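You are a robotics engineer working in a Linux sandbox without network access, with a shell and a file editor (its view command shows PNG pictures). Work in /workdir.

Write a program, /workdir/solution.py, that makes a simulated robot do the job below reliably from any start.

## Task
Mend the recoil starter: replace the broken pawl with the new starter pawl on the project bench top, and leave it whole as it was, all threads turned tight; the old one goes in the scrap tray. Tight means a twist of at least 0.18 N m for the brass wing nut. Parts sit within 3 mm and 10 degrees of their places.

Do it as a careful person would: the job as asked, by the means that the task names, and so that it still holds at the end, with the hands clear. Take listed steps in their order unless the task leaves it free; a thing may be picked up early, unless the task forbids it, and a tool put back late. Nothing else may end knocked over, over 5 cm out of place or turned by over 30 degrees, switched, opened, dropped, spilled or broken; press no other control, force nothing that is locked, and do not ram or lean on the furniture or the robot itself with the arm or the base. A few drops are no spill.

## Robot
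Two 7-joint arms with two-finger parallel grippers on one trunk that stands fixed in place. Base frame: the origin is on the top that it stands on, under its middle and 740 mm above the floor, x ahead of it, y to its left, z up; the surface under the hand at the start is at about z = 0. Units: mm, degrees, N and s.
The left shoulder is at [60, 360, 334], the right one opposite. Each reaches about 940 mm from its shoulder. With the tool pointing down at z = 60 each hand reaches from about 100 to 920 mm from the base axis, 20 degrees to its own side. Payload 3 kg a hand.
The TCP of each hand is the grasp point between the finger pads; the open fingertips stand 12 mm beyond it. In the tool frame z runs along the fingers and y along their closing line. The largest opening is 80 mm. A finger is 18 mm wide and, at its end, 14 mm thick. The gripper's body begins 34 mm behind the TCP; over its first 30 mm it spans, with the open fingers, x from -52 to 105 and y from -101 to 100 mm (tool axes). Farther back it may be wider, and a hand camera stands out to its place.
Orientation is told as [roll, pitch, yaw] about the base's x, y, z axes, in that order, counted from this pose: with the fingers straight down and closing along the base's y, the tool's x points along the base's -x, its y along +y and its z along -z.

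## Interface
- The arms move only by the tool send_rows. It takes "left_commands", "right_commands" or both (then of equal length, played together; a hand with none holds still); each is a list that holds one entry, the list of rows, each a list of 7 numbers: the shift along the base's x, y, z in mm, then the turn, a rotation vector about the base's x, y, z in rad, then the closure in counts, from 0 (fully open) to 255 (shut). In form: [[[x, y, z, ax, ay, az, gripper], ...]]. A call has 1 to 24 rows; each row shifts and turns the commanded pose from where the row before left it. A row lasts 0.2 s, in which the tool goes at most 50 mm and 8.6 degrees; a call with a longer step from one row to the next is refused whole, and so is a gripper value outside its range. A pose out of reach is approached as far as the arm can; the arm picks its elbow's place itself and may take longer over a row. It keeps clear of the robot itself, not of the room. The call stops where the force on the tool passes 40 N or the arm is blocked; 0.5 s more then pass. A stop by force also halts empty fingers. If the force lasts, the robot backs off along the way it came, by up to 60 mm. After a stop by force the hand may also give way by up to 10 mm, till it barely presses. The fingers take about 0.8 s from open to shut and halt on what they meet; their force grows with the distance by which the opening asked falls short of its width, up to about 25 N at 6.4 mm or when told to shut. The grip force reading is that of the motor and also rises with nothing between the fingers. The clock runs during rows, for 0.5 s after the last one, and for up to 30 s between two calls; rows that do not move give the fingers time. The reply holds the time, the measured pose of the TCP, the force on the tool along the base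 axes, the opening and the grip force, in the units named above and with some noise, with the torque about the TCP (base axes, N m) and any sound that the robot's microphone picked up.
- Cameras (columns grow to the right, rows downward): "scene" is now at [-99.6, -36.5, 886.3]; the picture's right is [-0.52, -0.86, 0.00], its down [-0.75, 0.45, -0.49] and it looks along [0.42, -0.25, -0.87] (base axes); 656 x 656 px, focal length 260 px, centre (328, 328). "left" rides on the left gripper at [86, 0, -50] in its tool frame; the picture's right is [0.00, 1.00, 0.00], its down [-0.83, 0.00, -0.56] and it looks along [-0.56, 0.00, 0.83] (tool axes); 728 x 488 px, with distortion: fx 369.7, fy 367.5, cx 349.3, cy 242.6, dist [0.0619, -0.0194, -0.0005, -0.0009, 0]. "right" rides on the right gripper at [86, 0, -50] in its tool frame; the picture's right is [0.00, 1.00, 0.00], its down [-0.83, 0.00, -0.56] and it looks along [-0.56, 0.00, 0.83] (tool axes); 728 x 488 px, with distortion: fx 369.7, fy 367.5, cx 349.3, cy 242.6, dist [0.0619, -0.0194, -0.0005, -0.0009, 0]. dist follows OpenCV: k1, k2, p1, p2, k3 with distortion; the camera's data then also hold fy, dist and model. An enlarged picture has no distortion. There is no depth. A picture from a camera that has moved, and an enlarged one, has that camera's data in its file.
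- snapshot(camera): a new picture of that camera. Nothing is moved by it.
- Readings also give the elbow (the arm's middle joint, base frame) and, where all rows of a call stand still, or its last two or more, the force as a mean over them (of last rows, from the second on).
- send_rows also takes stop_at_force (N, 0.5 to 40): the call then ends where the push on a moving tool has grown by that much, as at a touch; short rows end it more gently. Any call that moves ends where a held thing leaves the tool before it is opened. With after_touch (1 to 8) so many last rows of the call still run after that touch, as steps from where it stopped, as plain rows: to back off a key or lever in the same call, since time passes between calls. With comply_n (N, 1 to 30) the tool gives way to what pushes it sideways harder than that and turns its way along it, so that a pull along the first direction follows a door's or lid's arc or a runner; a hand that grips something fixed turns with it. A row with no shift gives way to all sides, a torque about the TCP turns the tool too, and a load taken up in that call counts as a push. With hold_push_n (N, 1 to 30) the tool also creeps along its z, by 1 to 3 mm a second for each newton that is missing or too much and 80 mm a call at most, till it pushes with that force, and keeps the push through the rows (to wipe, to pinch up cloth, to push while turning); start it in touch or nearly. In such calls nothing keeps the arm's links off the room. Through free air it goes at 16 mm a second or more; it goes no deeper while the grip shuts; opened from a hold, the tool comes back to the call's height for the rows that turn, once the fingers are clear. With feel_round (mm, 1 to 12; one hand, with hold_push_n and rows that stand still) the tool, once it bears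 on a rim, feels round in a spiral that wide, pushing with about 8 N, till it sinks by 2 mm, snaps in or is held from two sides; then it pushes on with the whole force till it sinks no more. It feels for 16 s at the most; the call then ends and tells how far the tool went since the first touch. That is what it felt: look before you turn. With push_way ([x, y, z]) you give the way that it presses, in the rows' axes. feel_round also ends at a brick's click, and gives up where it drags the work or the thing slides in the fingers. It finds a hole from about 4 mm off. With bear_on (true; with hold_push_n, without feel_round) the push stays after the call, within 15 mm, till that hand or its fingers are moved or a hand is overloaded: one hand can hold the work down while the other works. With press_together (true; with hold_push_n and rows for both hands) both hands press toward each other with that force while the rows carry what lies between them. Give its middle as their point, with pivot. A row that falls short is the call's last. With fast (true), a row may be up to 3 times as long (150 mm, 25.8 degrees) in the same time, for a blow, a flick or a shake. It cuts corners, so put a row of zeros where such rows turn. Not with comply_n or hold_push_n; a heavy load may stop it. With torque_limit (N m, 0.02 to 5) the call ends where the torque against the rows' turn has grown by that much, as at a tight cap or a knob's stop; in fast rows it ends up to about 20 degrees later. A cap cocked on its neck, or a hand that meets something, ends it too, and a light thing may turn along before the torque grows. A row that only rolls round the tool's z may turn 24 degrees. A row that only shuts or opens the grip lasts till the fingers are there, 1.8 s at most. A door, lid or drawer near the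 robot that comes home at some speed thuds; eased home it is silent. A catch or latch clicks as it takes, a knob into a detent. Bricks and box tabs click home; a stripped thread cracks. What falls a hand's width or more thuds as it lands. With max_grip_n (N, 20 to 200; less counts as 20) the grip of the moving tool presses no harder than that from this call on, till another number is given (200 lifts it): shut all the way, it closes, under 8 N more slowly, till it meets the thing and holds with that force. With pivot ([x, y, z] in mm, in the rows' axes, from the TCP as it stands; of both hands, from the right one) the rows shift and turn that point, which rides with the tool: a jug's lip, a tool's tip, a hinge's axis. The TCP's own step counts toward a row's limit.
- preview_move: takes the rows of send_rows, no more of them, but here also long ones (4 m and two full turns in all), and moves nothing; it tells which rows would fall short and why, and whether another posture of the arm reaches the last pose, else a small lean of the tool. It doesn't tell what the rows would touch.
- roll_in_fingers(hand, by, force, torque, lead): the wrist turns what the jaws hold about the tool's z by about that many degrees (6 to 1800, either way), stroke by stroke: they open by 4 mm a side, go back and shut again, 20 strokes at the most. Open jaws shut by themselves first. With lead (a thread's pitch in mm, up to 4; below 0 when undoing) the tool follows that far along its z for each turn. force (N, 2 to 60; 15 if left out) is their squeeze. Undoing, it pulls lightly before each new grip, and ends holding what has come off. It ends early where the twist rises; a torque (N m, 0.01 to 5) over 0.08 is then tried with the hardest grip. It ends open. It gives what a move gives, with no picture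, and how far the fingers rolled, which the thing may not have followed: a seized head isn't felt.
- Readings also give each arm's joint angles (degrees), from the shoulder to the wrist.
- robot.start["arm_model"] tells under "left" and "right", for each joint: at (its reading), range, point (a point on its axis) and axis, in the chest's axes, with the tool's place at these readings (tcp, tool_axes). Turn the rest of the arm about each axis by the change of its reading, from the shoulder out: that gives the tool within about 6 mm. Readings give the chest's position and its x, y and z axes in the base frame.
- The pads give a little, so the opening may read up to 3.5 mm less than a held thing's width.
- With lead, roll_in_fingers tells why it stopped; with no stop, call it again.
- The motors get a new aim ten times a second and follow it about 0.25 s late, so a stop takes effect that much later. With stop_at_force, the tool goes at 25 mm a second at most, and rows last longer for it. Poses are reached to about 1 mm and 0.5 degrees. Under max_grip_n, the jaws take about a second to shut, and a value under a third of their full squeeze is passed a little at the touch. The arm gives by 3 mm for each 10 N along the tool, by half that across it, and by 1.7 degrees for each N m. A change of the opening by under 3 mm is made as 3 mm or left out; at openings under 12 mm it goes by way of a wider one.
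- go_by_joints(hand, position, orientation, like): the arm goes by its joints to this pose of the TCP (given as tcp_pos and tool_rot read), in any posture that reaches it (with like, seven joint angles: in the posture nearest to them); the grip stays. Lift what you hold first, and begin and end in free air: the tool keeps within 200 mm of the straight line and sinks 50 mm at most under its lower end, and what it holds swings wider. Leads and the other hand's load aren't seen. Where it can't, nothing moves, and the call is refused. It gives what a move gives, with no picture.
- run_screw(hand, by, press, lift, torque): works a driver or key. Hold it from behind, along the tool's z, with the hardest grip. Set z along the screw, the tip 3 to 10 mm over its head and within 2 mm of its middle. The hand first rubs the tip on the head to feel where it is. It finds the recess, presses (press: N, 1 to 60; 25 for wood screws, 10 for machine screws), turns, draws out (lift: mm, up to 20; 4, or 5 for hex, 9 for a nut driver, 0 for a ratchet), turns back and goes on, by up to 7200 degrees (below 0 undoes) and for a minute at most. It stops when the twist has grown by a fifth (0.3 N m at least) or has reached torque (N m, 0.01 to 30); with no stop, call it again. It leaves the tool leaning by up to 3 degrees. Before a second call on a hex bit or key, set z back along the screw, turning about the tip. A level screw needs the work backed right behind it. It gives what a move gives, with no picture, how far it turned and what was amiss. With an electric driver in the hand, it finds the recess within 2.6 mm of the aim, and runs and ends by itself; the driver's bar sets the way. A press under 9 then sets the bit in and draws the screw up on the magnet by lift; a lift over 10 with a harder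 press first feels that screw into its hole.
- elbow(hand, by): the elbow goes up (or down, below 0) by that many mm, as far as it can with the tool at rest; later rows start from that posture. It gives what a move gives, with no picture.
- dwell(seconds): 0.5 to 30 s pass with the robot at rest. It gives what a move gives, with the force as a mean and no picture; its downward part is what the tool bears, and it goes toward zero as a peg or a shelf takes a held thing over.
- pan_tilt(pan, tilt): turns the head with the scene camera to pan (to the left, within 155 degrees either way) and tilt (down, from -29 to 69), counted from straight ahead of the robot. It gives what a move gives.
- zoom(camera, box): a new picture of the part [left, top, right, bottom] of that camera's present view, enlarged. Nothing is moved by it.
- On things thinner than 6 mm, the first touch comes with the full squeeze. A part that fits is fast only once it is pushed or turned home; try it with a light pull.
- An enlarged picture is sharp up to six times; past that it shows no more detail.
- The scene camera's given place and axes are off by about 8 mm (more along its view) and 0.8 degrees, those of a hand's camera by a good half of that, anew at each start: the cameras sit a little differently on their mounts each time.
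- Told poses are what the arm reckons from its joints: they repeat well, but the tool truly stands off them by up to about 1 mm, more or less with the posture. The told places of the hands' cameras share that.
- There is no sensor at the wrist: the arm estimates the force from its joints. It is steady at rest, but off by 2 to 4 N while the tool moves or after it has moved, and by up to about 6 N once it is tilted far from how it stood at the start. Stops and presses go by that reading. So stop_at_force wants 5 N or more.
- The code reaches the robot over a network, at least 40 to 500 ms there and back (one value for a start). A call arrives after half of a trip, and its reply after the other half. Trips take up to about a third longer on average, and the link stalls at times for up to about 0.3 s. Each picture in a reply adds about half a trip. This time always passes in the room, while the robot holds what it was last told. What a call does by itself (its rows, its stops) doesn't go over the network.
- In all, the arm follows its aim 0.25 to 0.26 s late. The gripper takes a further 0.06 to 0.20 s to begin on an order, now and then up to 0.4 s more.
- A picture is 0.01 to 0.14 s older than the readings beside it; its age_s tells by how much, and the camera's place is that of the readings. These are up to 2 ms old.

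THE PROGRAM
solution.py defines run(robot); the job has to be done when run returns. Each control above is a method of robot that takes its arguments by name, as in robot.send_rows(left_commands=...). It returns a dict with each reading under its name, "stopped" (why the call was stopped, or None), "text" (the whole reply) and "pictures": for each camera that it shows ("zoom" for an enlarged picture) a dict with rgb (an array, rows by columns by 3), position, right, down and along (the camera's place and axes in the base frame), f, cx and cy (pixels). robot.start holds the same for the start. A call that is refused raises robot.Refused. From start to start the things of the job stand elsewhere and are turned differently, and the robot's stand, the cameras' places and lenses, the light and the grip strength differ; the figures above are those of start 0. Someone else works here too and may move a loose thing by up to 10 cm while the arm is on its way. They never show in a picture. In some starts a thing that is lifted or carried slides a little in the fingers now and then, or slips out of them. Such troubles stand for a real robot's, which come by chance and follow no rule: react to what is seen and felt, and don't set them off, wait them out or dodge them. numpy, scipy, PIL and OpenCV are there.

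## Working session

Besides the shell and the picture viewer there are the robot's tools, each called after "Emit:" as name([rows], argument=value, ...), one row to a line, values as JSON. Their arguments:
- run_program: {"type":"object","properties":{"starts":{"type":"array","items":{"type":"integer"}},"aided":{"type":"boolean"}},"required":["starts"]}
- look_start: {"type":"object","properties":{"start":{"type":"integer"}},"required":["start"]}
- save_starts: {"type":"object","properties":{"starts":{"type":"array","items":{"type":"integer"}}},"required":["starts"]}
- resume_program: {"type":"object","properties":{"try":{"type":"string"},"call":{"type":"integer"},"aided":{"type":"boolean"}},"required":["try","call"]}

Start 0 reads:
clock: 0.0
left_tcp_pos: [557.1, -54.5, 302.1]
left_tool_rot: [0.0, 0.0, 0.0]
left_contact_force: [0.0, 0.0, 0.0]
left_torque: [0.0, 0.0, 0.0]
left_width: 80.0
left_grasp_force: 0.0
left_joint angles: [37.0, 18.6, 3.2, 98.0, -1.2, 63.4, 40.6]
left_elbow: [199.8, 249.0, 607.1]
right_tcp_pos: [442.4, -496.1, 339.5]
right_tool_rot: [0.0, 0.1, 0.0]
right_contact_force: [0.0, 0.0, 0.0]
right_torque: [0.0, 0.0, 0.0]
right_width: 80.0
right_grasp_force: 0.1
right_joint angles: [-19.4, -25.1, -0.2, 143.2, -0.1, 61.9, -19.5]
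right_elbow: [4.1, -341.0, 654.9]
chest position: [-0.0, 0.1, 334.0]
chest axes: [[1.0, 0.0, 0.0], [0.0, 1.0, 0.0], [0.0, 0.0, 1.0]]
head pan, tilt: [-31.1, 61.0]
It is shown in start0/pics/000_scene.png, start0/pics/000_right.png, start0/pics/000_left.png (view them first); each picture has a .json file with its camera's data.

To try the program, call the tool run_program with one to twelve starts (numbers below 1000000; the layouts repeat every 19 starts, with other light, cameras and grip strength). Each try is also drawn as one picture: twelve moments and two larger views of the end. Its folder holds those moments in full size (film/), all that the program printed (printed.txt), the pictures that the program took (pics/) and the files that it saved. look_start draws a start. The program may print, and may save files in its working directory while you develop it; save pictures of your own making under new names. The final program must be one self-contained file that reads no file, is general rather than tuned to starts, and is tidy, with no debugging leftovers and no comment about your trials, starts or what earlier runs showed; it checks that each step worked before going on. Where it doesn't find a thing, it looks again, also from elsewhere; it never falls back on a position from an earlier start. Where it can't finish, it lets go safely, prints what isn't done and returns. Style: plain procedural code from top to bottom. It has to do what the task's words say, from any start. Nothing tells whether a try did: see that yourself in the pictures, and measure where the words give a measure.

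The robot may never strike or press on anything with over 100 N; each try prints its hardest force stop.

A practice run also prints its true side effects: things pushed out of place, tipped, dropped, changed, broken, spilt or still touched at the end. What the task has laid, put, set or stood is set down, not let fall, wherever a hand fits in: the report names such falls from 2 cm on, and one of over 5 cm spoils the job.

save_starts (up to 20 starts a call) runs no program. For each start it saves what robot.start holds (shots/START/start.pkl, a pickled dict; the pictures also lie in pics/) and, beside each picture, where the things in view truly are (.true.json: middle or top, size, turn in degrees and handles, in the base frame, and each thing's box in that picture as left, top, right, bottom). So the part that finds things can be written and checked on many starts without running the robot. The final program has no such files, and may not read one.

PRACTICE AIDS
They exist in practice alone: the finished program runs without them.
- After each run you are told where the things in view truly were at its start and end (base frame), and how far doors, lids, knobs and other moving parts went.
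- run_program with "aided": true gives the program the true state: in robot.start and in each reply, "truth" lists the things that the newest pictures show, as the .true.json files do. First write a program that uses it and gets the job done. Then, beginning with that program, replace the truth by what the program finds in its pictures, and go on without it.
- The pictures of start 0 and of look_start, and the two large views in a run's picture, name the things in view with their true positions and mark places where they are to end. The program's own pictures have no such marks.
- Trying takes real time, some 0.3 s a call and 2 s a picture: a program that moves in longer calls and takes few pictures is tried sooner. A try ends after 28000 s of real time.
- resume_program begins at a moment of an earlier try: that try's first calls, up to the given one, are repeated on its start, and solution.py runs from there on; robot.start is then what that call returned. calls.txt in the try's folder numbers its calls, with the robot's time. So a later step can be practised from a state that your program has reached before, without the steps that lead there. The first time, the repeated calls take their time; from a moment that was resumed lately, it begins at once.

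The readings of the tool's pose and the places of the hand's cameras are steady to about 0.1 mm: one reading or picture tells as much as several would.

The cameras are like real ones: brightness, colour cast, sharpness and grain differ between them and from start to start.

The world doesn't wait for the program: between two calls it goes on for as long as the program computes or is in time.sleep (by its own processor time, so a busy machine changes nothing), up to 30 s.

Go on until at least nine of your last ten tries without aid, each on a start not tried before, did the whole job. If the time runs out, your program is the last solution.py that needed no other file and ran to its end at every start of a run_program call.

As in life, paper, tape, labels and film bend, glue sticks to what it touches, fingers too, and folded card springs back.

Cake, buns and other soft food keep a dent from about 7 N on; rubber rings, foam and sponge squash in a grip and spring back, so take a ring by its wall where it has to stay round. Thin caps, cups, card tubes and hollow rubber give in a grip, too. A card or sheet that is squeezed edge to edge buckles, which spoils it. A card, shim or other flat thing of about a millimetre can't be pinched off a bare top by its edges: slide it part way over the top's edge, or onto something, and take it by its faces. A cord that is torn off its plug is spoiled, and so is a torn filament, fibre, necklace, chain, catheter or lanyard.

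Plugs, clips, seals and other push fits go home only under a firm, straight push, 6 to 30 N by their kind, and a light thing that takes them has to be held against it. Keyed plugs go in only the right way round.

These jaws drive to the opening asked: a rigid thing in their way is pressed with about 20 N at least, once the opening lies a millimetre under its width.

```bash
cd /workdir; ls -laR . | head -50; cat start0/pics/*.json; nproc; free -g; python3 -c "import sys; print(sys.version)"; pip list 2>/dev/null
```

```text
.:
total 16
drwxr-xr-x  4 agent agent 4096 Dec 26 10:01 .
drwxr-xr-x 22 root  root  4096 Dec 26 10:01 ..
drwxr-xr-x  2 agent agent 4096 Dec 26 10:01 pics
drwxr-xr-x  3 agent agent 4096 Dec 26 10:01 start0

./pics:
total 8
drwxr-xr-x 2 agent agent 4096 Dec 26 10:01 .
drwxr-xr-x 4 agent agent 4096 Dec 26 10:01 ..

./start0:
total 12
drwxr-xr-x 3 agent agent 4096 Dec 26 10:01 .
drwxr-xr-x 4 agent agent 4096 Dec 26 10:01 ..
drwxr-xr-x 2 agent agent 4096 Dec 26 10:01 pics

./start0/pics:
total 1584
drwxr-xr-x 2 agent agent   4096 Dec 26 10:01 .
drwxr-xr-x 3 agent agent   4096 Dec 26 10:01 ..
-rw-r--r-- 1 agent agent    272 Jan  1  1970 000_left.json
-rw-r--r-- 1 agent agent 477777 Jan  1  1970 000_left.png
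-rw-r--r-- 1 agent agent    274 Jan  1  1970 000_right.json
-rw-r--r-- 1 agent agent 407731 Jan  1  1970 000_right.png
-rw-r--r-- 1 agent agent    195 Jan  1  1970 000_scene.json
-rw-r--r-- 1 agent agent 710693 Jan  1  1970 000_scene.png
{"position": [471.1, -55.3, 352.0], "right": [0.0003, 1.0, -0.0009], "down": [0.8267, 0.0003, 0.5626], "along": [0.5626, -0.001, -0.8267], "f": 369.7, "cx": 349.3, "cy": 242.6, "fy": 367.5, "dist": [0.0619, -0.0194, -0.0005, -0.0009, 0], "model": "radial", "age_s": 0.035}{"position": [356.3, -495.5, 389.7], "right": [0.0001, 1.0, -0.0003], "down": [0.8276, 0.0001, 0.5613], "along": [0.5613, -0.0004, -0.8276], "f": 369.7, "cx": 349.3, "cy": 242.6, "fy": 367.5, "dist": [0.0619, -0.0194, -0.0005, -0.0009, 0], "model": "radial", "age_s": 0.034}{"position": [-99.6, -36.5, 886.3], "right": [-0.5168, -0.8561, 0.0], "down": [-0.7485, 0.4519, -0.4854], "along": [0.4156, -0.2509, -0.8743], "f": 260.3, "cx": 328.0, "cy": 328.0, "age_s": 0.04}2
               total        used        free      shared  buff/cache   available
Mem:               3           0           3           0           0           3
Swap:              0           0           0
3.13.15 (main, Aug  5 2026, 12:25:43) [GCC 15.3.0]
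```

View /workdir/start0/pics/000_scene.png

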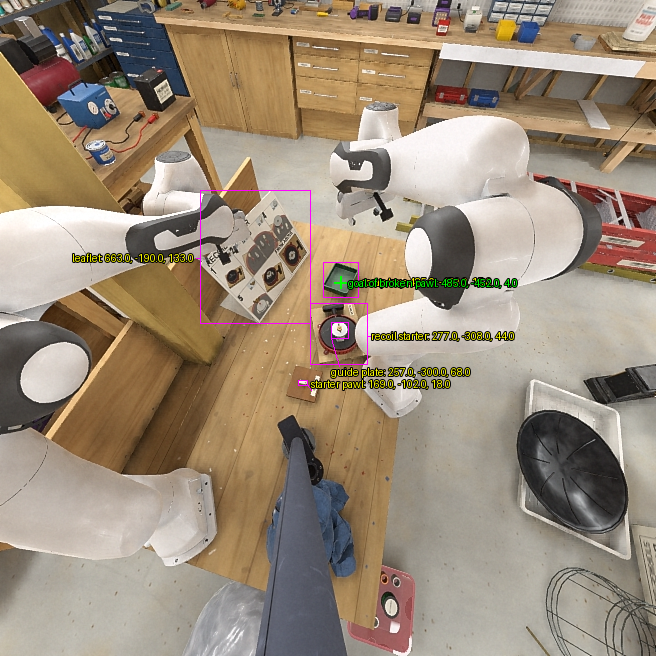

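View /workdir/start0/pics/000_right.png

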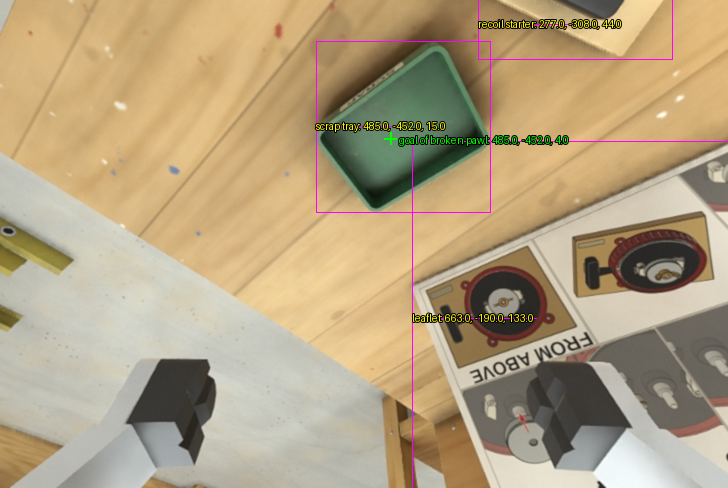

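View /workdir/start0/pics/000_left.png

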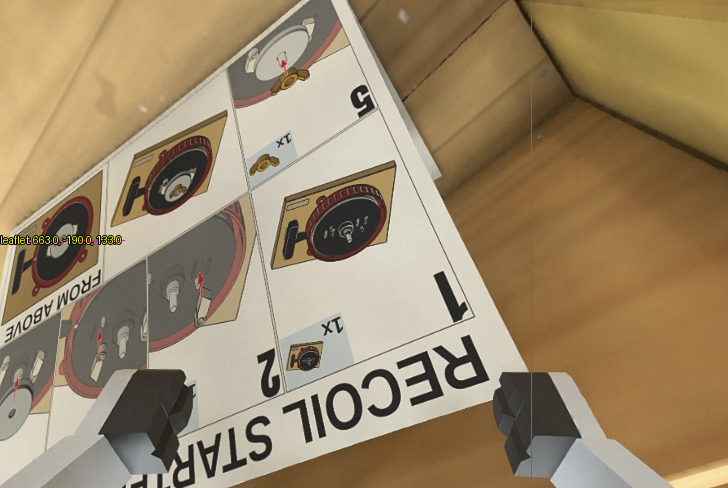

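Emit:
save_starts(starts=[0,1,2,3,4,5,6,7,8,9,10,11,12,13,14,15,16,17,18])

```text
shots/0: start.pkl, pics/000_scene.true.json, pics/000_right.true.json, pics/000_left.true.json
shots/1: start.pkl, pics/000_scene.true.json, pics/000_right.true.json, pics/000_left.true.json
shots/2: start.pkl, pics/000_scene.true.json, pics/000_right.true.json, pics/000_left.true.json
shots/3: start.pkl, pics/000_scene.true.json, pics/000_right.true.json, pics/000_left.true.json
shots/4: start.pkl, pics/000_scene.true.json, pics/000_right.true.json, pics/000_left.true.json
shots/5: start.pkl, pics/000_scene.true.json, pics/000_right.true.json, pics/000_left.true.json
shots/6: start.pkl, pics/000_scene.true.json, pics/000_right.true.json, pics/000_left.true.json
shots/7: start.pkl, pics/000_scene.true.json, pics/000_right.true.json, pics/000_left.true.json
shots/8: start.pkl, pics/000_scene.true.json, pics/000_right.true.json, pics/000_left.true.json
shots/9: start.pkl, pics/000_scene.true.json, pics/000_right.true.json, pics/000_left.true.json
shots/10: start.pkl, pics/000_scene.true.json, pics/000_right.true.json, pics/000_left.true.json
shots/11: start.pkl, pics/000_scene.true.json, pics/000_right.true.json, pics/000_left.true.json
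shots/12: start.pkl, pics/000_scene.true.json, pics/000_right.true.json, pics/000_left.true.json
shots/13: start.pkl, pics/000_scene.true.json, pics/000_right.true.json, pics/000_left.true.json
shots/14: start.pkl, pics/000_scene.true.json, pics/000_right.true.json, pics/000_left.true.json
shots/15: start.pkl, pics/000_scene.true.json, pics/000_right.true.json, pics/000_left.true.json
shots/16: start.pkl, pics/000_scene.true.json, pics/000_right.true.json, pics/000_left.true.json
shots/17: start.pkl, pics/000_scene.true.json, pics/000_right.true.json, pics/000_left.true.json
shots/18: start.pkl, pics/000_scene.true.json, pics/000_right.true.json, pics/000_left.true.json
```

```bash
cd /workdir; ls shots/0 shots/0/pics; cat shots/0/pics/*.true.json; python3 -c "
import pickle
d=pickle.load(open('shots/0/start.pkl','rb'))
for k,v in d.items():
    if k=='pictures':
        for c,p in v.items(): print(c,{a:(b if a!='rgb' else b.shape) for a,b in p.items()})
    else: print(k,':',v)
"; python3 -c "
import numpy, scipy, cv2, PIL; print(numpy.__version__, scipy.__version__, cv2.__version__, PIL.__version__)
try:
    import matplotlib; print('mpl')
except Exception as e: print(e)
"
```

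```text
shots/0:
pics
start.pkl

shots/0/pics:
000_left.json
000_left.png
000_left.true.json
000_right.json
000_right.png
000_right.true.json
000_scene.json
000_scene.png
000_scene.true.json
{"time_s": 0.0, "things": [{"name": "recoil starter", "centre": [277.0, -308.0, 44.0], "size": [230.0, 176.0, 88.0], "yaw": -21.0, "tilt": 0, "foot_top_z": [0.0, 88.0]}, {"name": "guide plate", "centre": [257.0, -300.0, 68.0], "size": [58.0, 58.0, 12.0], "yaw": -21.0, "tilt": 0, "foot_top_z": [62.0, 74.0]}, {"name": "starter pawl", "centre": [169.0, -102.0, 18.0], "size": [11.0, 31.0, 11.0], "yaw": -44.0, "tilt": 0, "foot_top_z": [12.0, 23.0]}, {"name": "scrap tray inside", "top": [485.0, -452.0, 4.0], "size": [130.0, 100.0], "yaw": -55.0}, {"name": "leaflet", "centre": [663.0, -190.0, 133.0], "size": [420.0, 193.0, 265.0], "yaw": -57.0, "tilt": 0, "foot_top_z": [0.0, 265.0], "box": [-38, -14, 531, 499]}, {"name": "scrap tray", "centre": [485.0, -452.0, 15.0], "size": [140.0, 110.0, 30.0], "yaw": -55.0, "tilt": 0, "foot_top_z": [0.0, 30.0]}]}{"time_s": 0.0, "things": [{"name": "recoil starter", "centre": [277.0, -308.0, 44.0], "size": [230.0, 176.0, 88.0], "yaw": -21.0, "tilt": 0, "foot_top_z": [0.0, 88.0], "box": [478, -13, 672, 59]}, {"name": "guide plate", "centre": [257.0, -300.0, 68.0], "size": [58.0, 58.0, 12.0], "yaw": -21.0, "tilt": 0, "foot_top_z": [62.0, 74.0]}, {"name": "starter pawl", "centre": [169.0, -102.0, 18.0], "size": [11.0, 31.0, 11.0], "yaw": -44.0, "tilt": 0, "foot_top_z": [12.0, 23.0]}, {"name": "scrap tray inside", "top": [485.0, -452.0, 4.0], "size": [130.0, 100.0], "yaw": -55.0}, {"name": "leaflet", "centre": [663.0, -190.0, 133.0], "size": [420.0, 193.0, 265.0], "yaw": -57.0, "tilt": 0, "foot_top_z": [0.0, 265.0], "box": [412, 141, 734, 498]}, {"name": "scrap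 tray", "centre": [485.0, -452.0, 15.0], "size": [140.0, 110.0, 30.0], "yaw": -55.0, "tilt": 0, "foot_top_z": [0.0, 30.0], "box": [316, 41, 490, 212]}]}{"time_s": 0.0, "things": [{"name": "recoil starter", "centre": [277.0, -308.0, 44.0], "size": [230.0, 176.0, 88.0], "yaw": -21.0, "tilt": 0, "foot_top_z": [0.0, 88.0], "box": [310, 303, 367, 364]}, {"name": "guide plate", "centre": [257.0, -300.0, 68.0], "size": [58.0, 58.0, 12.0], "yaw": -21.0, "tilt": 0, "foot_top_z": [62.0, 74.0], "box": [331, 322, 348, 338]}, {"name": "starter pawl", "centre": [169.0, -102.0, 18.0], "size": [11.0, 31.0, 11.0], "yaw": -44.0, "tilt": 0, "foot_top_z": [12.0, 23.0], "box": [298, 380, 307, 385]}, {"name": "scrap tray inside", "top": [485.0, -452.0, 4.0], "size": [130.0, 100.0], "yaw": -55.0}, {"name": "leaflet", "centre": [663.0, -190.0, 133.0], "size": [420.0, 193.0, 265.0], "yaw": -57.0, "tilt": 0, "foot_top_z": [0.0, 265.0], "box": [200, 190, 310, 323]}, {"name": "scrap tray", "centre": [485.0, -452.0, 15.0], "size": [140.0, 110.0, 30.0], "yaw": -55.0, "tilt": 0, "foot_top_z": [0.0, 30.0], "box": [323, 262, 358, 297]}]}stopped : None
text : clock: 0.0
left_tcp_pos: [557.1, -54.5, 302.1]
left_tool_rot: [0.0, 0.0, 0.0]
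left_contact_force: [0.0, 0.0, 0.0]
left_torque: [0.0, 0.0, 0.0]
left_width: 80.0
left_grasp_force: 0.0
left_joint angles: [37.0, 18.6, 3.2, 98.0, -1.2, 63.4, 40.6]
left_elbow: [199.8, 249.0, 607.1]
right_tcp_pos: [442.4, -496.1, 339.5]
right_tool_rot: [0.0, 0.1, 0.0]
right_contact_force: [0.0, 0.0, 0.0]
right_torque: [0.0, 0.0, 0.0]
right_width: 80.0
right_grasp_force: 0.1
right_joint angles: [-19.4, -25.1, -0.2, 143.2, -0.1, 61.9, -19.5]
right_elbow: [4.1, -341.0, 654.9]
chest position: [-0.0, 0.1, 334.0]
chest axes: [[1.0, 0.0, 0.0], [0.0, 1.0, 0.0], [0.0, 0.0, 1.0]]
head pan, tilt: [-31.1, 61.0]
clock : 0.0
left_tcp_pos : [557.1, -54.5, 302.1]
left_tool_rot : [0.0, 0.0, 0.0]
left_contact_force : [0.0, 0.0, 0.0]
left_torque : [0.0, 0.0, 0.0]
left_width : 80.0
left_grasp_force : 0.0
left_joint angles : [37.0, 18.6, 3.2, 98.0, -1.2, 63.4, 40.6]
left_elbow : [199.8, 249.0, 607.1]
right_tcp_pos : [442.4, -496.1, 339.5]
right_tool_rot : [0.0, 0.1, 0.0]
right_contact_force : [0.0, 0.0, 0.0]
right_torque : [0.0, 0.0, 0.0]
right_width : 80.0
right_grasp_force : 0.1
right_joint angles : [-19.4, -25.1, -0.2, 143.2, -0.1, 61.9, -19.5]
right_elbow : [4.1, -341.0, 654.9]
chest position : [-0.0, 0.1, 334.0]
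chest axes : [[1.0, 0.0, 0.0], [0.0, 1.0, 0.0], [0.0, 0.0, 1.0]]
head pan, tilt : [-31.1, 61.0]
scene {'position': array([-99.6, -36.5, 886.3]), 'right': array([-0.5168, -0.8561,  0.    ]), 'down': array([-0.7485,  0.4519, -0.4854]), 'along': array([ 0.4156, -0.2509, -0.8743]), 'f': 260.3, 'cx': 328.0, 'cy': 328.0, 'age_s': 0.04, 'rgb': (656, 656, 3)}
right {'position': array([ 356.3, -495.5,  389.7]), 'right': array([ 1.e-04,  1.e+00, -3.e-04]), 'down': array([8.276e-01, 1.000e-04, 5.613e-01]), 'along': array([ 5.613e-01, -4.000e-04, -8.276e-01]), 'f': 369.7, 'cx': 349.3, 'cy': 242.6, 'fy': 367.5, 'dist': array([ 0.0619, -0.0194, -0.0005, -0.0009,  0.    ]), 'model': 'radial', 'age_s': 0.034, 'rgb': (488, 728, 3)}
left {'position': array([471.1, -55.3, 352. ]), 'right': array([ 3.e-04,  1.e+00, -9.e-04]), 'down': array([8.267e-01, 3.000e-04, 5.626e-01]), 'along': array([ 0.5626, -0.001 , -0.8267]), 'f': 369.7, 'cx': 349.3, 'cy': 242.6, 'fy': 367.5, 'dist': array([ 0.0619, -0.0194, -0.0005, -0.0009,  0.    ]), 'model': 'radial', 'age_s': 0.035, 'rgb': (488, 728, 3)}
arm_model : {'left': {'at': [36.96, 18.64, 3.24, 97.98, -1.16, 63.42, 40.56], 'range': [[-164.0, 164.0], [-99.0, 99.0], [-164.0, 164.0], [6.0, 174.0], [-164.0, 164.0], [-33.0, 179.0], [-209.0, 119.0]], 'point': [[60.0, 360.0, 0.0], [60.0, 360.0, 0.0], [140.7, 299.3, 299.5], [200.3, 248.6, 273.1], [490.3, 2.7, 175.1], [490.3, 2.7, 175.1], [557.2, -54.5, 68.1]], 'axis': [[0.0, 0.0, -1.0], [0.6012, 0.7991, 0.0], [-0.2554, 0.1921, -0.9476], [0.6431, 0.7656, -0.0181], [-0.6796, 0.5813, 0.4475], [0.6501, 0.7599, 0.0001], [0.0, -0.0001, 1.0]], 'slides': [False, False, False, False, False, False, False], 'tcp': [557.2, -54.5, -31.9], 'tool_axes': [[-1.0, -0.0003, 0.0], [-0.0003, 1.0, 0.0001], [0.0, 0.0001, -1.0]]}, 'right':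 {'at': [-19.38, -25.05, -0.19, 143.21, -0.1, 61.94, -19.52], 'range': [[-164.0, 164.0], [-99.0, 99.0], [-164.0, 164.0], [6.0, 174.0], [-164.0, 164.0], [-33.0, 179.0], [-209.0, 119.0]], 'point': [[60.0, -360.0, 0.0], [60.0, -360.0, 0.0], [-66.2, -315.6, 286.3], [4.2, -340.7, 321.2], [360.0, -466.8, 212.8], [360.0, -466.8, 212.8], [442.7, -496.2, 105.6]], 'axis': [[0.0, 0.0, 1.0], [0.3319, 0.9433, 0.0], [-0.3994, 0.1405, 0.9059], [0.3346, 0.9423, 0.0014], [0.8311, -0.2944, -0.4719], [0.3339, 0.9426, -0.0001], [-0.0017, 0.0005, -1.0]], 'slides': [False, False, False, False, False, False, False], 'tcp': [442.6, -496.1, 5.6], 'tool_axes': [[-1.0, -0.0003, 0.0017], [-0.0003, 1.0, 0.0005], [-0.0017, 0.0005, -1.0]]}}
2.3.5 1.16.1 4.12.0 12.3.0
No module named 'matplotlib'
```

```bash
cd /workdir; python3 -c "
import pickle, json
for s in range(19):
    d=pickle.load(open(f'shots/{s}/start.pkl','rb'))
    t=json.load(open(f'shots/{s}/pics/000_scene.true.json'))
    print(s, 'L',d['left_tcp_pos'],d['left_tool_rot'],'R',d['right_tcp_pos'],d['right_tool_rot'],d['head pan, tilt'],d['chest position'], d['arm_model']['left']['point'][0], d['pictures']['scene']['position'])
    for th in t['things']:
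        print('     ',th['name'],th.get('centre',th.get('top')),th['size'],th['yaw'],th.get('foot_top_z'))
"
python3 -c "
from PIL import Image
for k in range(5):
    W=Image.new('RGB',(1312,1312))
    for i in range(4):
        s=k*4+i
        if s>18: break
        W.paste(Image.open(f'shots/{s}/pics/000_scene.png'),((i%2)*656,(i//2)*656))
    W.save(f'pics/m{k}.png')
"
```

```text
0 L [557.1, -54.5, 302.1] [0.0, 0.0, 0.0] R [442.4, -496.1, 339.5] [0.0, 0.1, 0.0] [-31.1, 61.0] [-0.0, 0.1, 334.0] [60.0, 360.0, 0.0] [-99.6 -36.5 886.3]
      recoil starter [277.0, -308.0, 44.0] [230.0, 176.0, 88.0] -21.0 [0.0, 88.0]
      guide plate [257.0, -300.0, 68.0] [58.0, 58.0, 12.0] -21.0 [62.0, 74.0]
      starter pawl [169.0, -102.0, 18.0] [11.0, 31.0, 11.0] -44.0 [12.0, 23.0]
      scrap tray inside [485.0, -452.0, 4.0] [130.0, 100.0] -55.0 None
      leaflet [663.0, -190.0, 133.0] [420.0, 193.0, 265.0] -57.0 [0.0, 265.0]
      scrap tray [485.0, -452.0, 15.0] [140.0, 110.0, 30.0] -55.0 [0.0, 30.0]
1 L [550.0, -104.5, 322.2] [0.0, 0.0, 0.0] R [409.8, -532.4, 254.8] [0.0, 0.0, 0.0] [-16.5, 59.4] [0.1, 0.1, 334.1] [60.0, 360.0, 0.0] [-90.2 -20.7 888.4]
      recoil starter [368.0, -237.0, 44.0] [230.0, 176.0, 88.0] -74.0 [0.0, 88.0]
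      starter pawl [353.0, -187.0, 55.0] [11.0, 31.0, 11.0] 106.0 [49.0, 60.0]
      guide plate [362.0, -216.0, 68.0] [58.0, 58.0, 12.0] -74.0 [62.0, 74.0]
      starter pawl [168.0, -109.0, 18.0] [11.0, 31.0, 11.0] -48.0 [12.0, 23.0]
      brass wing nut [362.0, -216.0, 83.0] [37.0, 18.0, 18.0] -74.0 [74.0, 92.0]
      scrap tray inside [507.0, -456.0, 4.0] [130.0, 100.0] -44.0 None
      leaflet [663.0, -147.0, 133.0] [420.0, 193.0, 265.0] -43.0 [0.0, 265.0]
      scrap tray [507.0, -456.0, 15.0] [140.0, 110.0, 30.0] -44.0 [0.0, 30.0]
2 L [520.2, -57.5, 349.2] [0.0, 0.0, 0.0] R [411.2, -444.3, 290.7] [0.0, 0.0, 0.0] [-19.4, 61.2] [-0.2, -0.1, 334.0] [60.0, 360.0, 0.0] [-93.8 -23.4 886. ]
      recoil starter [391.0, -205.0, 44.0] [230.0, 176.0, 88.0] -68.0 [0.0, 88.0]
      guide plate [383.0, -185.0, 68.0] [58.0, 58.0, 12.0] -68.0 [62.0, 74.0]
      starter pawl [152.0, -124.0, 18.0] [11.0, 31.0, 11.0] -66.0 [12.0, 23.0]
      brass wing nut [383.0, -185.0, 83.0] [37.0, 18.0, 18.0] -68.0 [74.0, 92.0]
      broken pawl [390.0, -215.0, 55.0] [11.0, 23.0, 11.0] -68.0 [49.0, 60.0]
      scrap tray inside [493.0, -466.0, 4.0] [130.0, 100.0] -44.0 None
      scrap tray [493.0, -466.0, 15.0] [140.0, 110.0, 30.0] -44.0 [0.0, 30.0]
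      leaflet [636.0, -113.0, 133.0] [420.0, 193.0, 265.0] -45.0 [0.0, 265.0]
3 L [582.1, -68.2, 329.7] [0.0, 0.0, 0.0] R [396.5, -417.2, 273.2] [-0.1, 0.0, 0.1] [-34.5, 52.6] [0.2, -0.1, 333.8] [60.0, 360.0, 0.0] [-93.4 -45.8 897.3]
      recoil starter [295.0, -317.0, 44.0] [230.0, 176.0, 88.0] -68.0 [0.0, 88.0]
      starter pawl [275.0, -268.0, 55.0] [11.0, 31.0, 11.0] 112.0 [49.0, 60.0]
      guide plate [287.0, -297.0, 68.0] [58.0, 58.0, 12.0] -68.0 [62.0, 74.0]
      starter pawl [146.0, -118.0, 18.0] [11.0, 31.0, 11.0] -43.0 [12.0, 23.0]
      brass wing nut [287.0, -297.0, 83.0] [37.0, 18.0, 18.0] -68.0 [74.0, 92.0]
      scrap tray inside [516.0, -455.0, 4.0] [130.0, 100.0] -41.0 None
      leaflet [694.0, -171.0, 133.0] [420.0, 193.0, 265.0] -40.0 [0.0, 265.0]
      scrap tray [516.0, -455.0, 15.0] [140.0, 110.0, 30.0] -41.0 [0.0, 30.0]
4 L [553.5, -83.3, 324.8] [0.0, 0.0, 0.0] R [377.3, -406.6, 268.3] [0.0, 0.0, 0.0] [-29.2, 60.8] [-0.1, -0.2, 334.0] [60.0, 360.0, 0.0] [-98.2 -34.6 886.6]
      recoil starter [385.0, -194.0, 44.0] [230.0, 176.0, 88.0] -42.0 [0.0, 88.0]
      starter pawl [345.0, -158.0, 55.0] [11.0, 31.0, 11.0] 138.0 [49.0, 60.0]
      guide plate [368.0, -179.0, 68.0] [58.0, 58.0, 12.0] -42.0 [62.0, 74.0]
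      starter pawl [185.0, -107.0, 18.0] [11.0, 31.0, 11.0] -35.0 [12.0, 23.0]
      brass wing nut [368.0, -179.0, 83.0] [37.0, 18.0, 18.0] -42.0 [74.0, 92.0]
      broken pawl [389.0, -203.0, 55.0] [11.0, 23.0, 11.0] -42.0 [49.0, 60.0]
      scrap tray inside [486.0, -448.0, 4.0] [130.0, 100.0] -41.0 None
      scrap tray [486.0, -448.0, 15.0] [140.0, 110.0, 30.0] -41.0 [0.0, 30.0]
      leaflet [677.0, -175.0, 133.0] [420.0, 193.0, 265.0] -42.0 [0.0, 265.0]
      parts board [182.0, -112.0, 6.0] [110.0, 100.0, 12.0] -35.0 [0.0, 12.0]
5 L [549.5, -108.5, 322.1] [-0.2, 0.1, 0.0] R [433.1, -542.1, 324.7] [0.0, 0.0, 0.0] [-25.9, 58.6] [-0.1, -0.1, 334.0] [60.0, 360.0, 0.0] [-93.7 -32.2 889.3]
      recoil starter [347.0, -327.0, 44.0] [230.0, 176.0, 88.0] -72.0 [0.0, 88.0]
      starter pawl [331.0, -276.0, 55.0] [11.0, 31.0, 11.0] 108.0 [49.0, 60.0]
      guide plate [340.0, -306.0, 68.0] [58.0, 58.0, 12.0] -72.0 [62.0, 74.0]
      starter pawl [205.0, -129.0, 18.0] [11.0, 31.0, 11.0] -45.0 [12.0, 23.0]
      brass wing nut [340.0, -306.0, 83.0] [37.0, 18.0, 18.0] -72.0 [74.0, 92.0]
      broken pawl [346.0, -337.0, 55.0] [11.0, 23.0, 11.0] -72.0 [49.0, 60.0]
      scrap tray inside [547.0, -489.0, 4.0] [130.0, 100.0] -14.0 None
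      leaflet [720.0, -208.0, 133.0] [420.0, 193.0, 265.0] -43.0 [0.0, 265.0]
      scrap tray [547.0, -489.0, 15.0] [140.0, 110.0, 30.0] -14.0 [0.0, 30.0]
6 L [541.2, -46.5, 360.9] [0.0, -0.1, -0.1] R [435.7, -547.5, 361.0] [0.0, -0.1, -0.1] [-30.9, 60.0] [-0.1, 0.0, 333.9] [60.0, 360.0, 0.0] [-98.4 -37.  887.5]
      recoil starter [386.0, -236.0, 44.0] [230.0, 176.0, 88.0] -47.0 [0.0, 88.0]
      starter pawl [350.0, -197.0, 55.0] [11.0, 31.0, 11.0] 133.0 [49.0, 60.0]
      guide plate [371.0, -220.0, 68.0] [58.0, 58.0, 12.0] -47.0 [62.0, 74.0]
      starter pawl [183.0, -133.0, 18.0] [11.0, 31.0, 11.0] -51.0 [12.0, 23.0]
      brass wing nut [371.0, -220.0, 83.0] [37.0, 18.0, 18.0] -47.0 [74.0, 92.0]
      broken pawl [390.0, -245.0, 55.0] [11.0, 23.0, 11.0] -47.0 [49.0, 60.0]
      scrap tray inside [493.0, -468.0, 4.0] [130.0, 100.0] -60.0 None
      leaflet [613.0, -133.0, 133.0] [420.0, 193.0, 265.0] -50.0 [0.0, 265.0]
      scrap tray [493.0, -468.0, 15.0] [140.0, 110.0, 30.0] -60.0 [0.0, 30.0]
7 L [410.5, -7.3, 270.3] [0.0, 0.0, 0.0] R [380.5, -509.9, 353.9] [0.0, 0.0, 0.0] [-24.0, 59.8] [-0.1, -0.1, 333.9] [60.0, 360.0, 0.0] [-94.2 -29.3 887.7]
      recoil starter [380.0, -254.0, 44.0] [230.0, 176.0, 88.0] -44.0 [0.0, 88.0]
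      starter pawl [342.0, -217.0, 55.0] [11.0, 31.0, 11.0] 136.0 [49.0, 60.0]
      guide plate [364.0, -239.0, 68.0] [58.0, 58.0, 12.0] -44.0 [62.0, 74.0]
      starter pawl [182.0, -112.0, 18.0] [11.0, 31.0, 11.0] -43.0 [12.0, 23.0]
      brass wing nut [364.0, -239.0, 83.0] [37.0, 18.0, 18.0] -44.0 [74.0, 92.0]
      broken pawl [383.0, -263.0, 55.0] [11.0, 23.0, 11.0] -44.0 [49.0, 60.0]
      scrap tray inside [511.0, -451.0, 4.0] [130.0, 100.0] -20.0 None
      parts board [178.0, -116.0, 6.0] [110.0, 100.0, 12.0] -43.0 [0.0, 12.0]
      scrap tray [511.0, -451.0, 15.0] [140.0, 110.0, 30.0] -20.0 [0.0, 30.0]
      leaflet [705.0, -197.0, 133.0] [420.0, 193.0, 265.0] -46.0 [0.0, 265.0]
8 L [410.4, -5.0, 286.2] [0.0, 0.0, 0.0] R [376.6, -552.6, 258.4] [0.0, 0.0, 0.0] [-19.3, 61.0] [0.0, 0.0, 334.0] [60.0, 360.0, 0.0] [-93.4 -23.4 886.3]
      recoil starter [383.0, -215.0, 44.0] [230.0, 176.0, 88.0] -28.0 [0.0, 88.0]
      starter pawl [336.0, -190.0, 55.0] [11.0, 31.0, 11.0] 152.0 [49.0, 60.0]
      guide plate [363.0, -205.0, 68.0] [58.0, 58.0, 12.0] -28.0 [62.0, 74.0]
      starter pawl [174.0, -113.0, 18.0] [11.0, 31.0, 11.0] -36.0 [12.0, 23.0]
      brass wing nut [363.0, -205.0, 83.0] [37.0, 18.0, 18.0] -28.0 [74.0, 92.0]
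      broken pawl [389.0, -223.0, 55.0] [11.0, 23.0, 11.0] -28.0 [49.0, 60.0]
      scrap tray inside [492.0, -447.0, 4.0] [130.0, 100.0] -35.0 None
      scrap tray [492.0, -447.0, 15.0] [140.0, 110.0, 30.0] -35.0 [0.0, 30.0]
      leaflet [636.0, -121.0, 133.0] [420.0, 193.0, 265.0] -42.0 [0.0, 265.0]
      parts board [171.0, -118.0, 6.0] [110.0, 100.0, 12.0] -36.0 [0.0, 12.0]
9 L [410.1, -14.4, 331.7] [0.0, 0.0, 0.0] R [376.6, -552.4, 312.1] [-0.1, -0.1, 0.0] [-32.8, 59.3] [-0.2, -0.2, 334.1] [60.0, 360.0, 0.0] [-98.8 -39.5 888.4]
      recoil starter [319.0, -314.0, 44.0] [230.0, 176.0, 88.0] -52.0 [0.0, 88.0]
      starter pawl [286.0, -273.0, 55.0] [11.0, 31.0, 11.0] 128.0 [49.0, 60.0]
      guide plate [305.0, -297.0, 68.0] [58.0, 58.0, 12.0] -52.0 [62.0, 74.0]
      starter pawl [214.0, -134.0, 18.0] [11.0, 31.0, 11.0] -38.0 [12.0, 23.0]
      brass wing nut [305.0, -297.0, 83.0] [37.0, 18.0, 18.0] -52.0 [74.0, 92.0]
      broken pawl [321.0, -324.0, 55.0] [11.0, 23.0, 11.0] -52.0 [49.0, 60.0]
      scrap tray inside [501.0, -452.0, 4.0] [130.0, 100.0] -54.0 None
      leaflet [602.0, -121.0, 133.0] [420.0, 193.0, 265.0] -52.0 [0.0, 265.0]
      scrap tray [501.0, -452.0, 15.0] [140.0, 110.0, 30.0] -54.0 [0.0, 30.0]
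      parts board [210.0, -138.0, 6.0] [110.0, 100.0, 12.0] -38.0 [0.0, 12.0]
10 L [550.1, -104.3, 308.4] [0.0, 0.0, 0.0] R [426.5, -518.3, 337.8] [0.0, 0.1, 0.0] [-34.8, 61.4] [-0.1, -0.0, 334.0] [60.0, 360.0, 0.0] [-102.5  -40.   885.7]
      recoil starter [279.0, -302.0, 44.0] [230.0, 176.0, 88.0] -64.0 [0.0, 88.0]
      starter pawl [256.0, -254.0, 55.0] [11.0, 31.0, 11.0] 116.0 [49.0, 60.0]
      guide plate [269.0, -282.0, 68.0] [58.0, 58.0, 12.0] -64.0 [62.0, 74.0]
      starter pawl [165.0, -101.0, 18.0] [11.0, 31.0, 11.0] -42.0 [12.0, 23.0]
      brass wing nut [269.0, -282.0, 83.0] [37.0, 18.0, 18.0] -64.0 [74.0, 92.0]
      scrap tray inside [501.0, -435.0, 4.0] [130.0, 100.0] -33.0 None
      leaflet [652.0, -148.0, 133.0] [420.0, 193.0, 265.0] -37.0 [0.0, 265.0]
      scrap tray [501.0, -435.0, 15.0] [140.0, 110.0, 30.0] -33.0 [0.0, 30.0]
11 L [476.2, -92.3, 360.7] [-0.1, 0.0, 0.0] R [353.2, -503.8, 302.8] [-0.3, 0.0, 0.2] [-30.2, 60.7] [-0.2, 0.2, 334.0] [60.0, 360.0, 0.0] [-98.6 -35.7 886.7]
      recoil starter [420.0, -196.0, 44.0] [230.0, 176.0, 88.0] -51.0 [0.0, 88.0]
      starter pawl [386.0, -155.0, 55.0] [11.0, 31.0, 11.0] 129.0 [49.0, 60.0]
      guide plate [406.0, -179.0, 68.0] [58.0, 58.0, 12.0] -51.0 [62.0, 74.0]
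      starter pawl [148.0, -121.0, 18.0] [11.0, 31.0, 11.0] -51.0 [12.0, 23.0]
      brass wing nut [406.0, -179.0, 83.0] [37.0, 18.0, 18.0] -51.0 [74.0, 92.0]
      broken pawl [422.0, -205.0, 55.0] [11.0, 23.0, 11.0] -51.0 [49.0, 60.0]
      scrap tray inside [506.0, -456.0, 4.0] [130.0, 100.0] -70.0 None
      leaflet [636.0, -113.0, 133.0] [420.0, 193.0, 265.0] -45.0 [0.0, 265.0]
      scrap tray [506.0, -456.0, 15.0] [140.0, 110.0, 30.0] -70.0 [0.0, 30.0]
12 L [411.0, 0.2, 291.2] [0.0, -0.1, 0.0] R [451.1, -485.6, 347.8] [0.0, 0.0, 0.0] [-21.2, 62.3] [0.1, 0.0, 333.9] [60.0, 360.0, 0.0] [-95.9 -25.  884.7]
      recoil starter [367.0, -232.0, 44.0] [230.0, 176.0, 88.0] -48.0 [0.0, 88.0]
      starter pawl [332.0, -192.0, 55.0] [11.0, 31.0, 11.0] 132.0 [49.0, 60.0]
      guide plate [353.0, -215.0, 68.0] [58.0, 58.0, 12.0] -48.0 [62.0, 74.0]
      starter pawl [141.0, -123.0, 18.0] [11.0, 31.0, 11.0] -61.0 [12.0, 23.0]
      brass wing nut [353.0, -215.0, 83.0] [37.0, 18.0, 18.0] -48.0 [74.0, 92.0]
      broken pawl [370.0, -241.0, 55.0] [11.0, 23.0, 11.0] -48.0 [49.0, 60.0]
      scrap tray inside [496.0, -465.0, 4.0] [130.0, 100.0] -28.0 None
      scrap tray [496.0, -465.0, 15.0] [140.0, 110.0, 30.0] -28.0 [0.0, 30.0]
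      leaflet [654.0, -137.0, 133.0] [420.0, 193.0, 265.0] -38.0 [0.0, 265.0]
      parts board [136.0, -126.0, 6.0] [110.0, 100.0, 12.0] -61.0 [0.0, 12.0]
13 L [555.9, -64.3, 316.6] [0.0, 0.0, 0.0] R [358.0, -526.0, 316.1] [0.0, 0.1, 0.2] [-32.4, 60.5] [0.0, 0.1, 334.0] [60.0, 360.0, 0.0] [-99.9 -38.2 886.8]
      recoil starter [336.0, -270.0, 44.0] [230.0, 176.0, 88.0] -67.0 [0.0, 88.0]
      guide plate [327.0, -250.0, 68.0] [58.0, 58.0, 12.0] -67.0 [62.0, 74.0]
      starter pawl [162.0, -140.0, 18.0] [11.0, 31.0, 11.0] -50.0 [12.0, 23.0]
      brass wing nut [327.0, -250.0, 83.0] [37.0, 18.0, 18.0] -67.0 [74.0, 92.0]
      broken pawl [336.0, -280.0, 55.0] [11.0, 23.0, 11.0] -67.0 [49.0, 60.0]
      scrap tray inside [494.0, -463.0, 4.0] [130.0, 100.0] -37.0 None
      leaflet [646.0, -165.0, 133.0] [420.0, 193.0, 265.0] -54.0 [0.0, 265.0]
      scrap tray [494.0, -463.0, 15.0] [140.0, 110.0, 30.0] -37.0 [0.0, 30.0]
14 L [527.2, -71.3, 360.6] [0.0, 0.0, 0.0] R [408.8, -428.5, 320.0] [0.0, -0.2, 0.0] [-34.7, 61.5] [-0.1, -0.1, 334.0] [60.0, 360.0, 0.0] [-102.5  -39.8  885.7]
      recoil starter [328.0, -277.0, 44.0] [230.0, 176.0, 88.0] -2.0 [0.0, 88.0]
      starter pawl [275.0, -275.0, 55.0] [11.0, 31.0, 11.0] 178.0 [49.0, 60.0]
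      guide plate [306.0, -276.0, 68.0] [58.0, 58.0, 12.0] -2.0 [62.0, 74.0]
      starter pawl [174.0, -99.0, 18.0] [11.0, 31.0, 11.0] -42.0 [12.0, 23.0]
      brass wing nut [306.0, -276.0, 83.0] [37.0, 18.0, 18.0] -2.0 [74.0, 92.0]
      broken pawl [337.0, -281.0, 55.0] [11.0, 23.0, 11.0] -2.0 [49.0, 60.0]
      scrap tray inside [500.0, -437.0, 4.0] [130.0, 100.0] -41.0 None
      leaflet [641.0, -154.0, 133.0] [420.0, 193.0, 265.0] -31.0 [0.0, 265.0]
      scrap tray [500.0, -437.0, 15.0] [140.0, 110.0, 30.0] -41.0 [0.0, 30.0]
15 L [410.1, -20.4, 351.7] [0.0, 0.0, 0.0] R [379.0, -462.3, 275.9] [0.0, 0.0, 0.0] [-42.6, 60.6] [-0.1, 0.1, 334.0] [60.0, 360.0, 0.0] [-107.7  -48.1  886.7]
      recoil starter [276.0, -317.0, 44.0] [230.0, 176.0, 88.0] -62.0 [0.0, 88.0]
      starter pawl [252.0, -270.0, 55.0] [11.0, 31.0, 11.0] 118.0 [49.0, 60.0]
      guide plate [266.0, -297.0, 68.0] [58.0, 58.0, 12.0] -62.0 [62.0, 74.0]
      starter pawl [184.0, -107.0, 18.0] [11.0, 31.0, 11.0] -50.0 [12.0, 23.0]
      brass wing nut [266.0, -297.0, 83.0] [37.0, 18.0, 18.0] -62.0 [74.0, 92.0]
      scrap tray inside [516.0, -435.0, 4.0] [130.0, 100.0] -58.0 None
      scrap tray [516.0, -435.0, 15.0] [140.0, 110.0, 30.0] -58.0 [0.0, 30.0]
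      leaflet [648.0, -140.0, 133.0] [420.0, 193.0, 265.0] -35.0 [0.0, 265.0]
      parts board [179.0, -111.0, 6.0] [110.0, 100.0, 12.0] -50.0 [0.0, 12.0]
16 L [612.1, -85.7, 319.6] [0.0, 0.0, 0.0] R [358.8, -536.9, 261.6] [0.0, 0.0, 0.0] [-23.8, 53.8] [-0.0, 0.1, 334.0] [60.0, 360.0, 0.0] [-87.2 -32.  895.7]
      recoil starter [442.0, -257.0, 44.0] [230.0, 176.0, 88.0] -36.0 [0.0, 88.0]
      starter pawl [399.0, -226.0, 55.0] [11.0, 31.0, 11.0] 144.0 [49.0, 60.0]
      guide plate [424.0, -244.0, 68.0] [58.0, 58.0, 12.0] -36.0 [62.0, 74.0]
      starter pawl [195.0, -161.0, 18.0] [11.0, 31.0, 11.0] -35.0 [12.0, 23.0]
      broken pawl [447.0, -265.0, 55.0] [11.0, 23.0, 11.0] -36.0 [49.0, 60.0]
      scrap tray inside [560.0, -486.0, 4.0] [130.0, 100.0] -30.0 None
      leaflet [683.0, -167.0, 133.0] [420.0, 193.0, 265.0] -49.0 [0.0, 265.0]
      scrap tray [560.0, -486.0, 15.0] [140.0, 110.0, 30.0] -30.0 [0.0, 30.0]
17 L [584.9, -30.1, 280.4] [0.0, 0.0, 0.0] R [417.8, -537.7, 278.0] [-0.1, 0.0, 0.0] [-18.3, 61.3] [0.1, 0.0, 333.9] [60.0, 360.0, 0.0] [-93.3 -22.  885.9]
      recoil starter [372.0, -229.0, 44.0] [230.0, 176.0, 88.0] -17.0 [0.0, 88.0]
      starter pawl [321.0, -214.0, 55.0] [11.0, 31.0, 11.0] 163.0 [49.0, 60.0]
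      guide plate [351.0, -223.0, 68.0] [58.0, 58.0, 12.0] -17.0 [62.0, 74.0]
      starter pawl [175.0, -109.0, 18.0] [11.0, 31.0, 11.0] -57.0 [12.0, 23.0]
      scrap tray inside [518.0, -444.0, 4.0] [130.0, 100.0] -64.0 None
      leaflet [638.0, -114.0, 133.0] [420.0, 193.0, 265.0] -52.0 [0.0, 265.0]
      scrap tray [518.0, -444.0, 15.0] [140.0, 110.0, 30.0] -64.0 [0.0, 30.0]
18 L [559.7, -107.8, 324.5] [0.0, 0.0, 0.0] R [393.7, -476.1, 326.6] [0.0, 0.0, 0.0] [-25.6, 61.3] [0.3, -0.1, 334.1] [60.0, 360.0, 0.0] [-96.8 -30.3 885.8]
      recoil starter [285.0, -326.0, 44.0] [230.0, 176.0, 88.0] -34.0 [0.0, 88.0]
      guide plate [267.0, -314.0, 68.0] [58.0, 58.0, 12.0] -34.0 [62.0, 74.0]
      scrap tray inside [476.0, -466.0, 4.0] [130.0, 100.0] -39.0 None
      leaflet [668.0, -167.0, 133.0] [420.0, 193.0, 265.0] -56.0 [0.0, 265.0]
      scrap tray [476.0, -466.0, 15.0] [140.0, 110.0, 30.0] -39.0 [0.0, 30.0]
```

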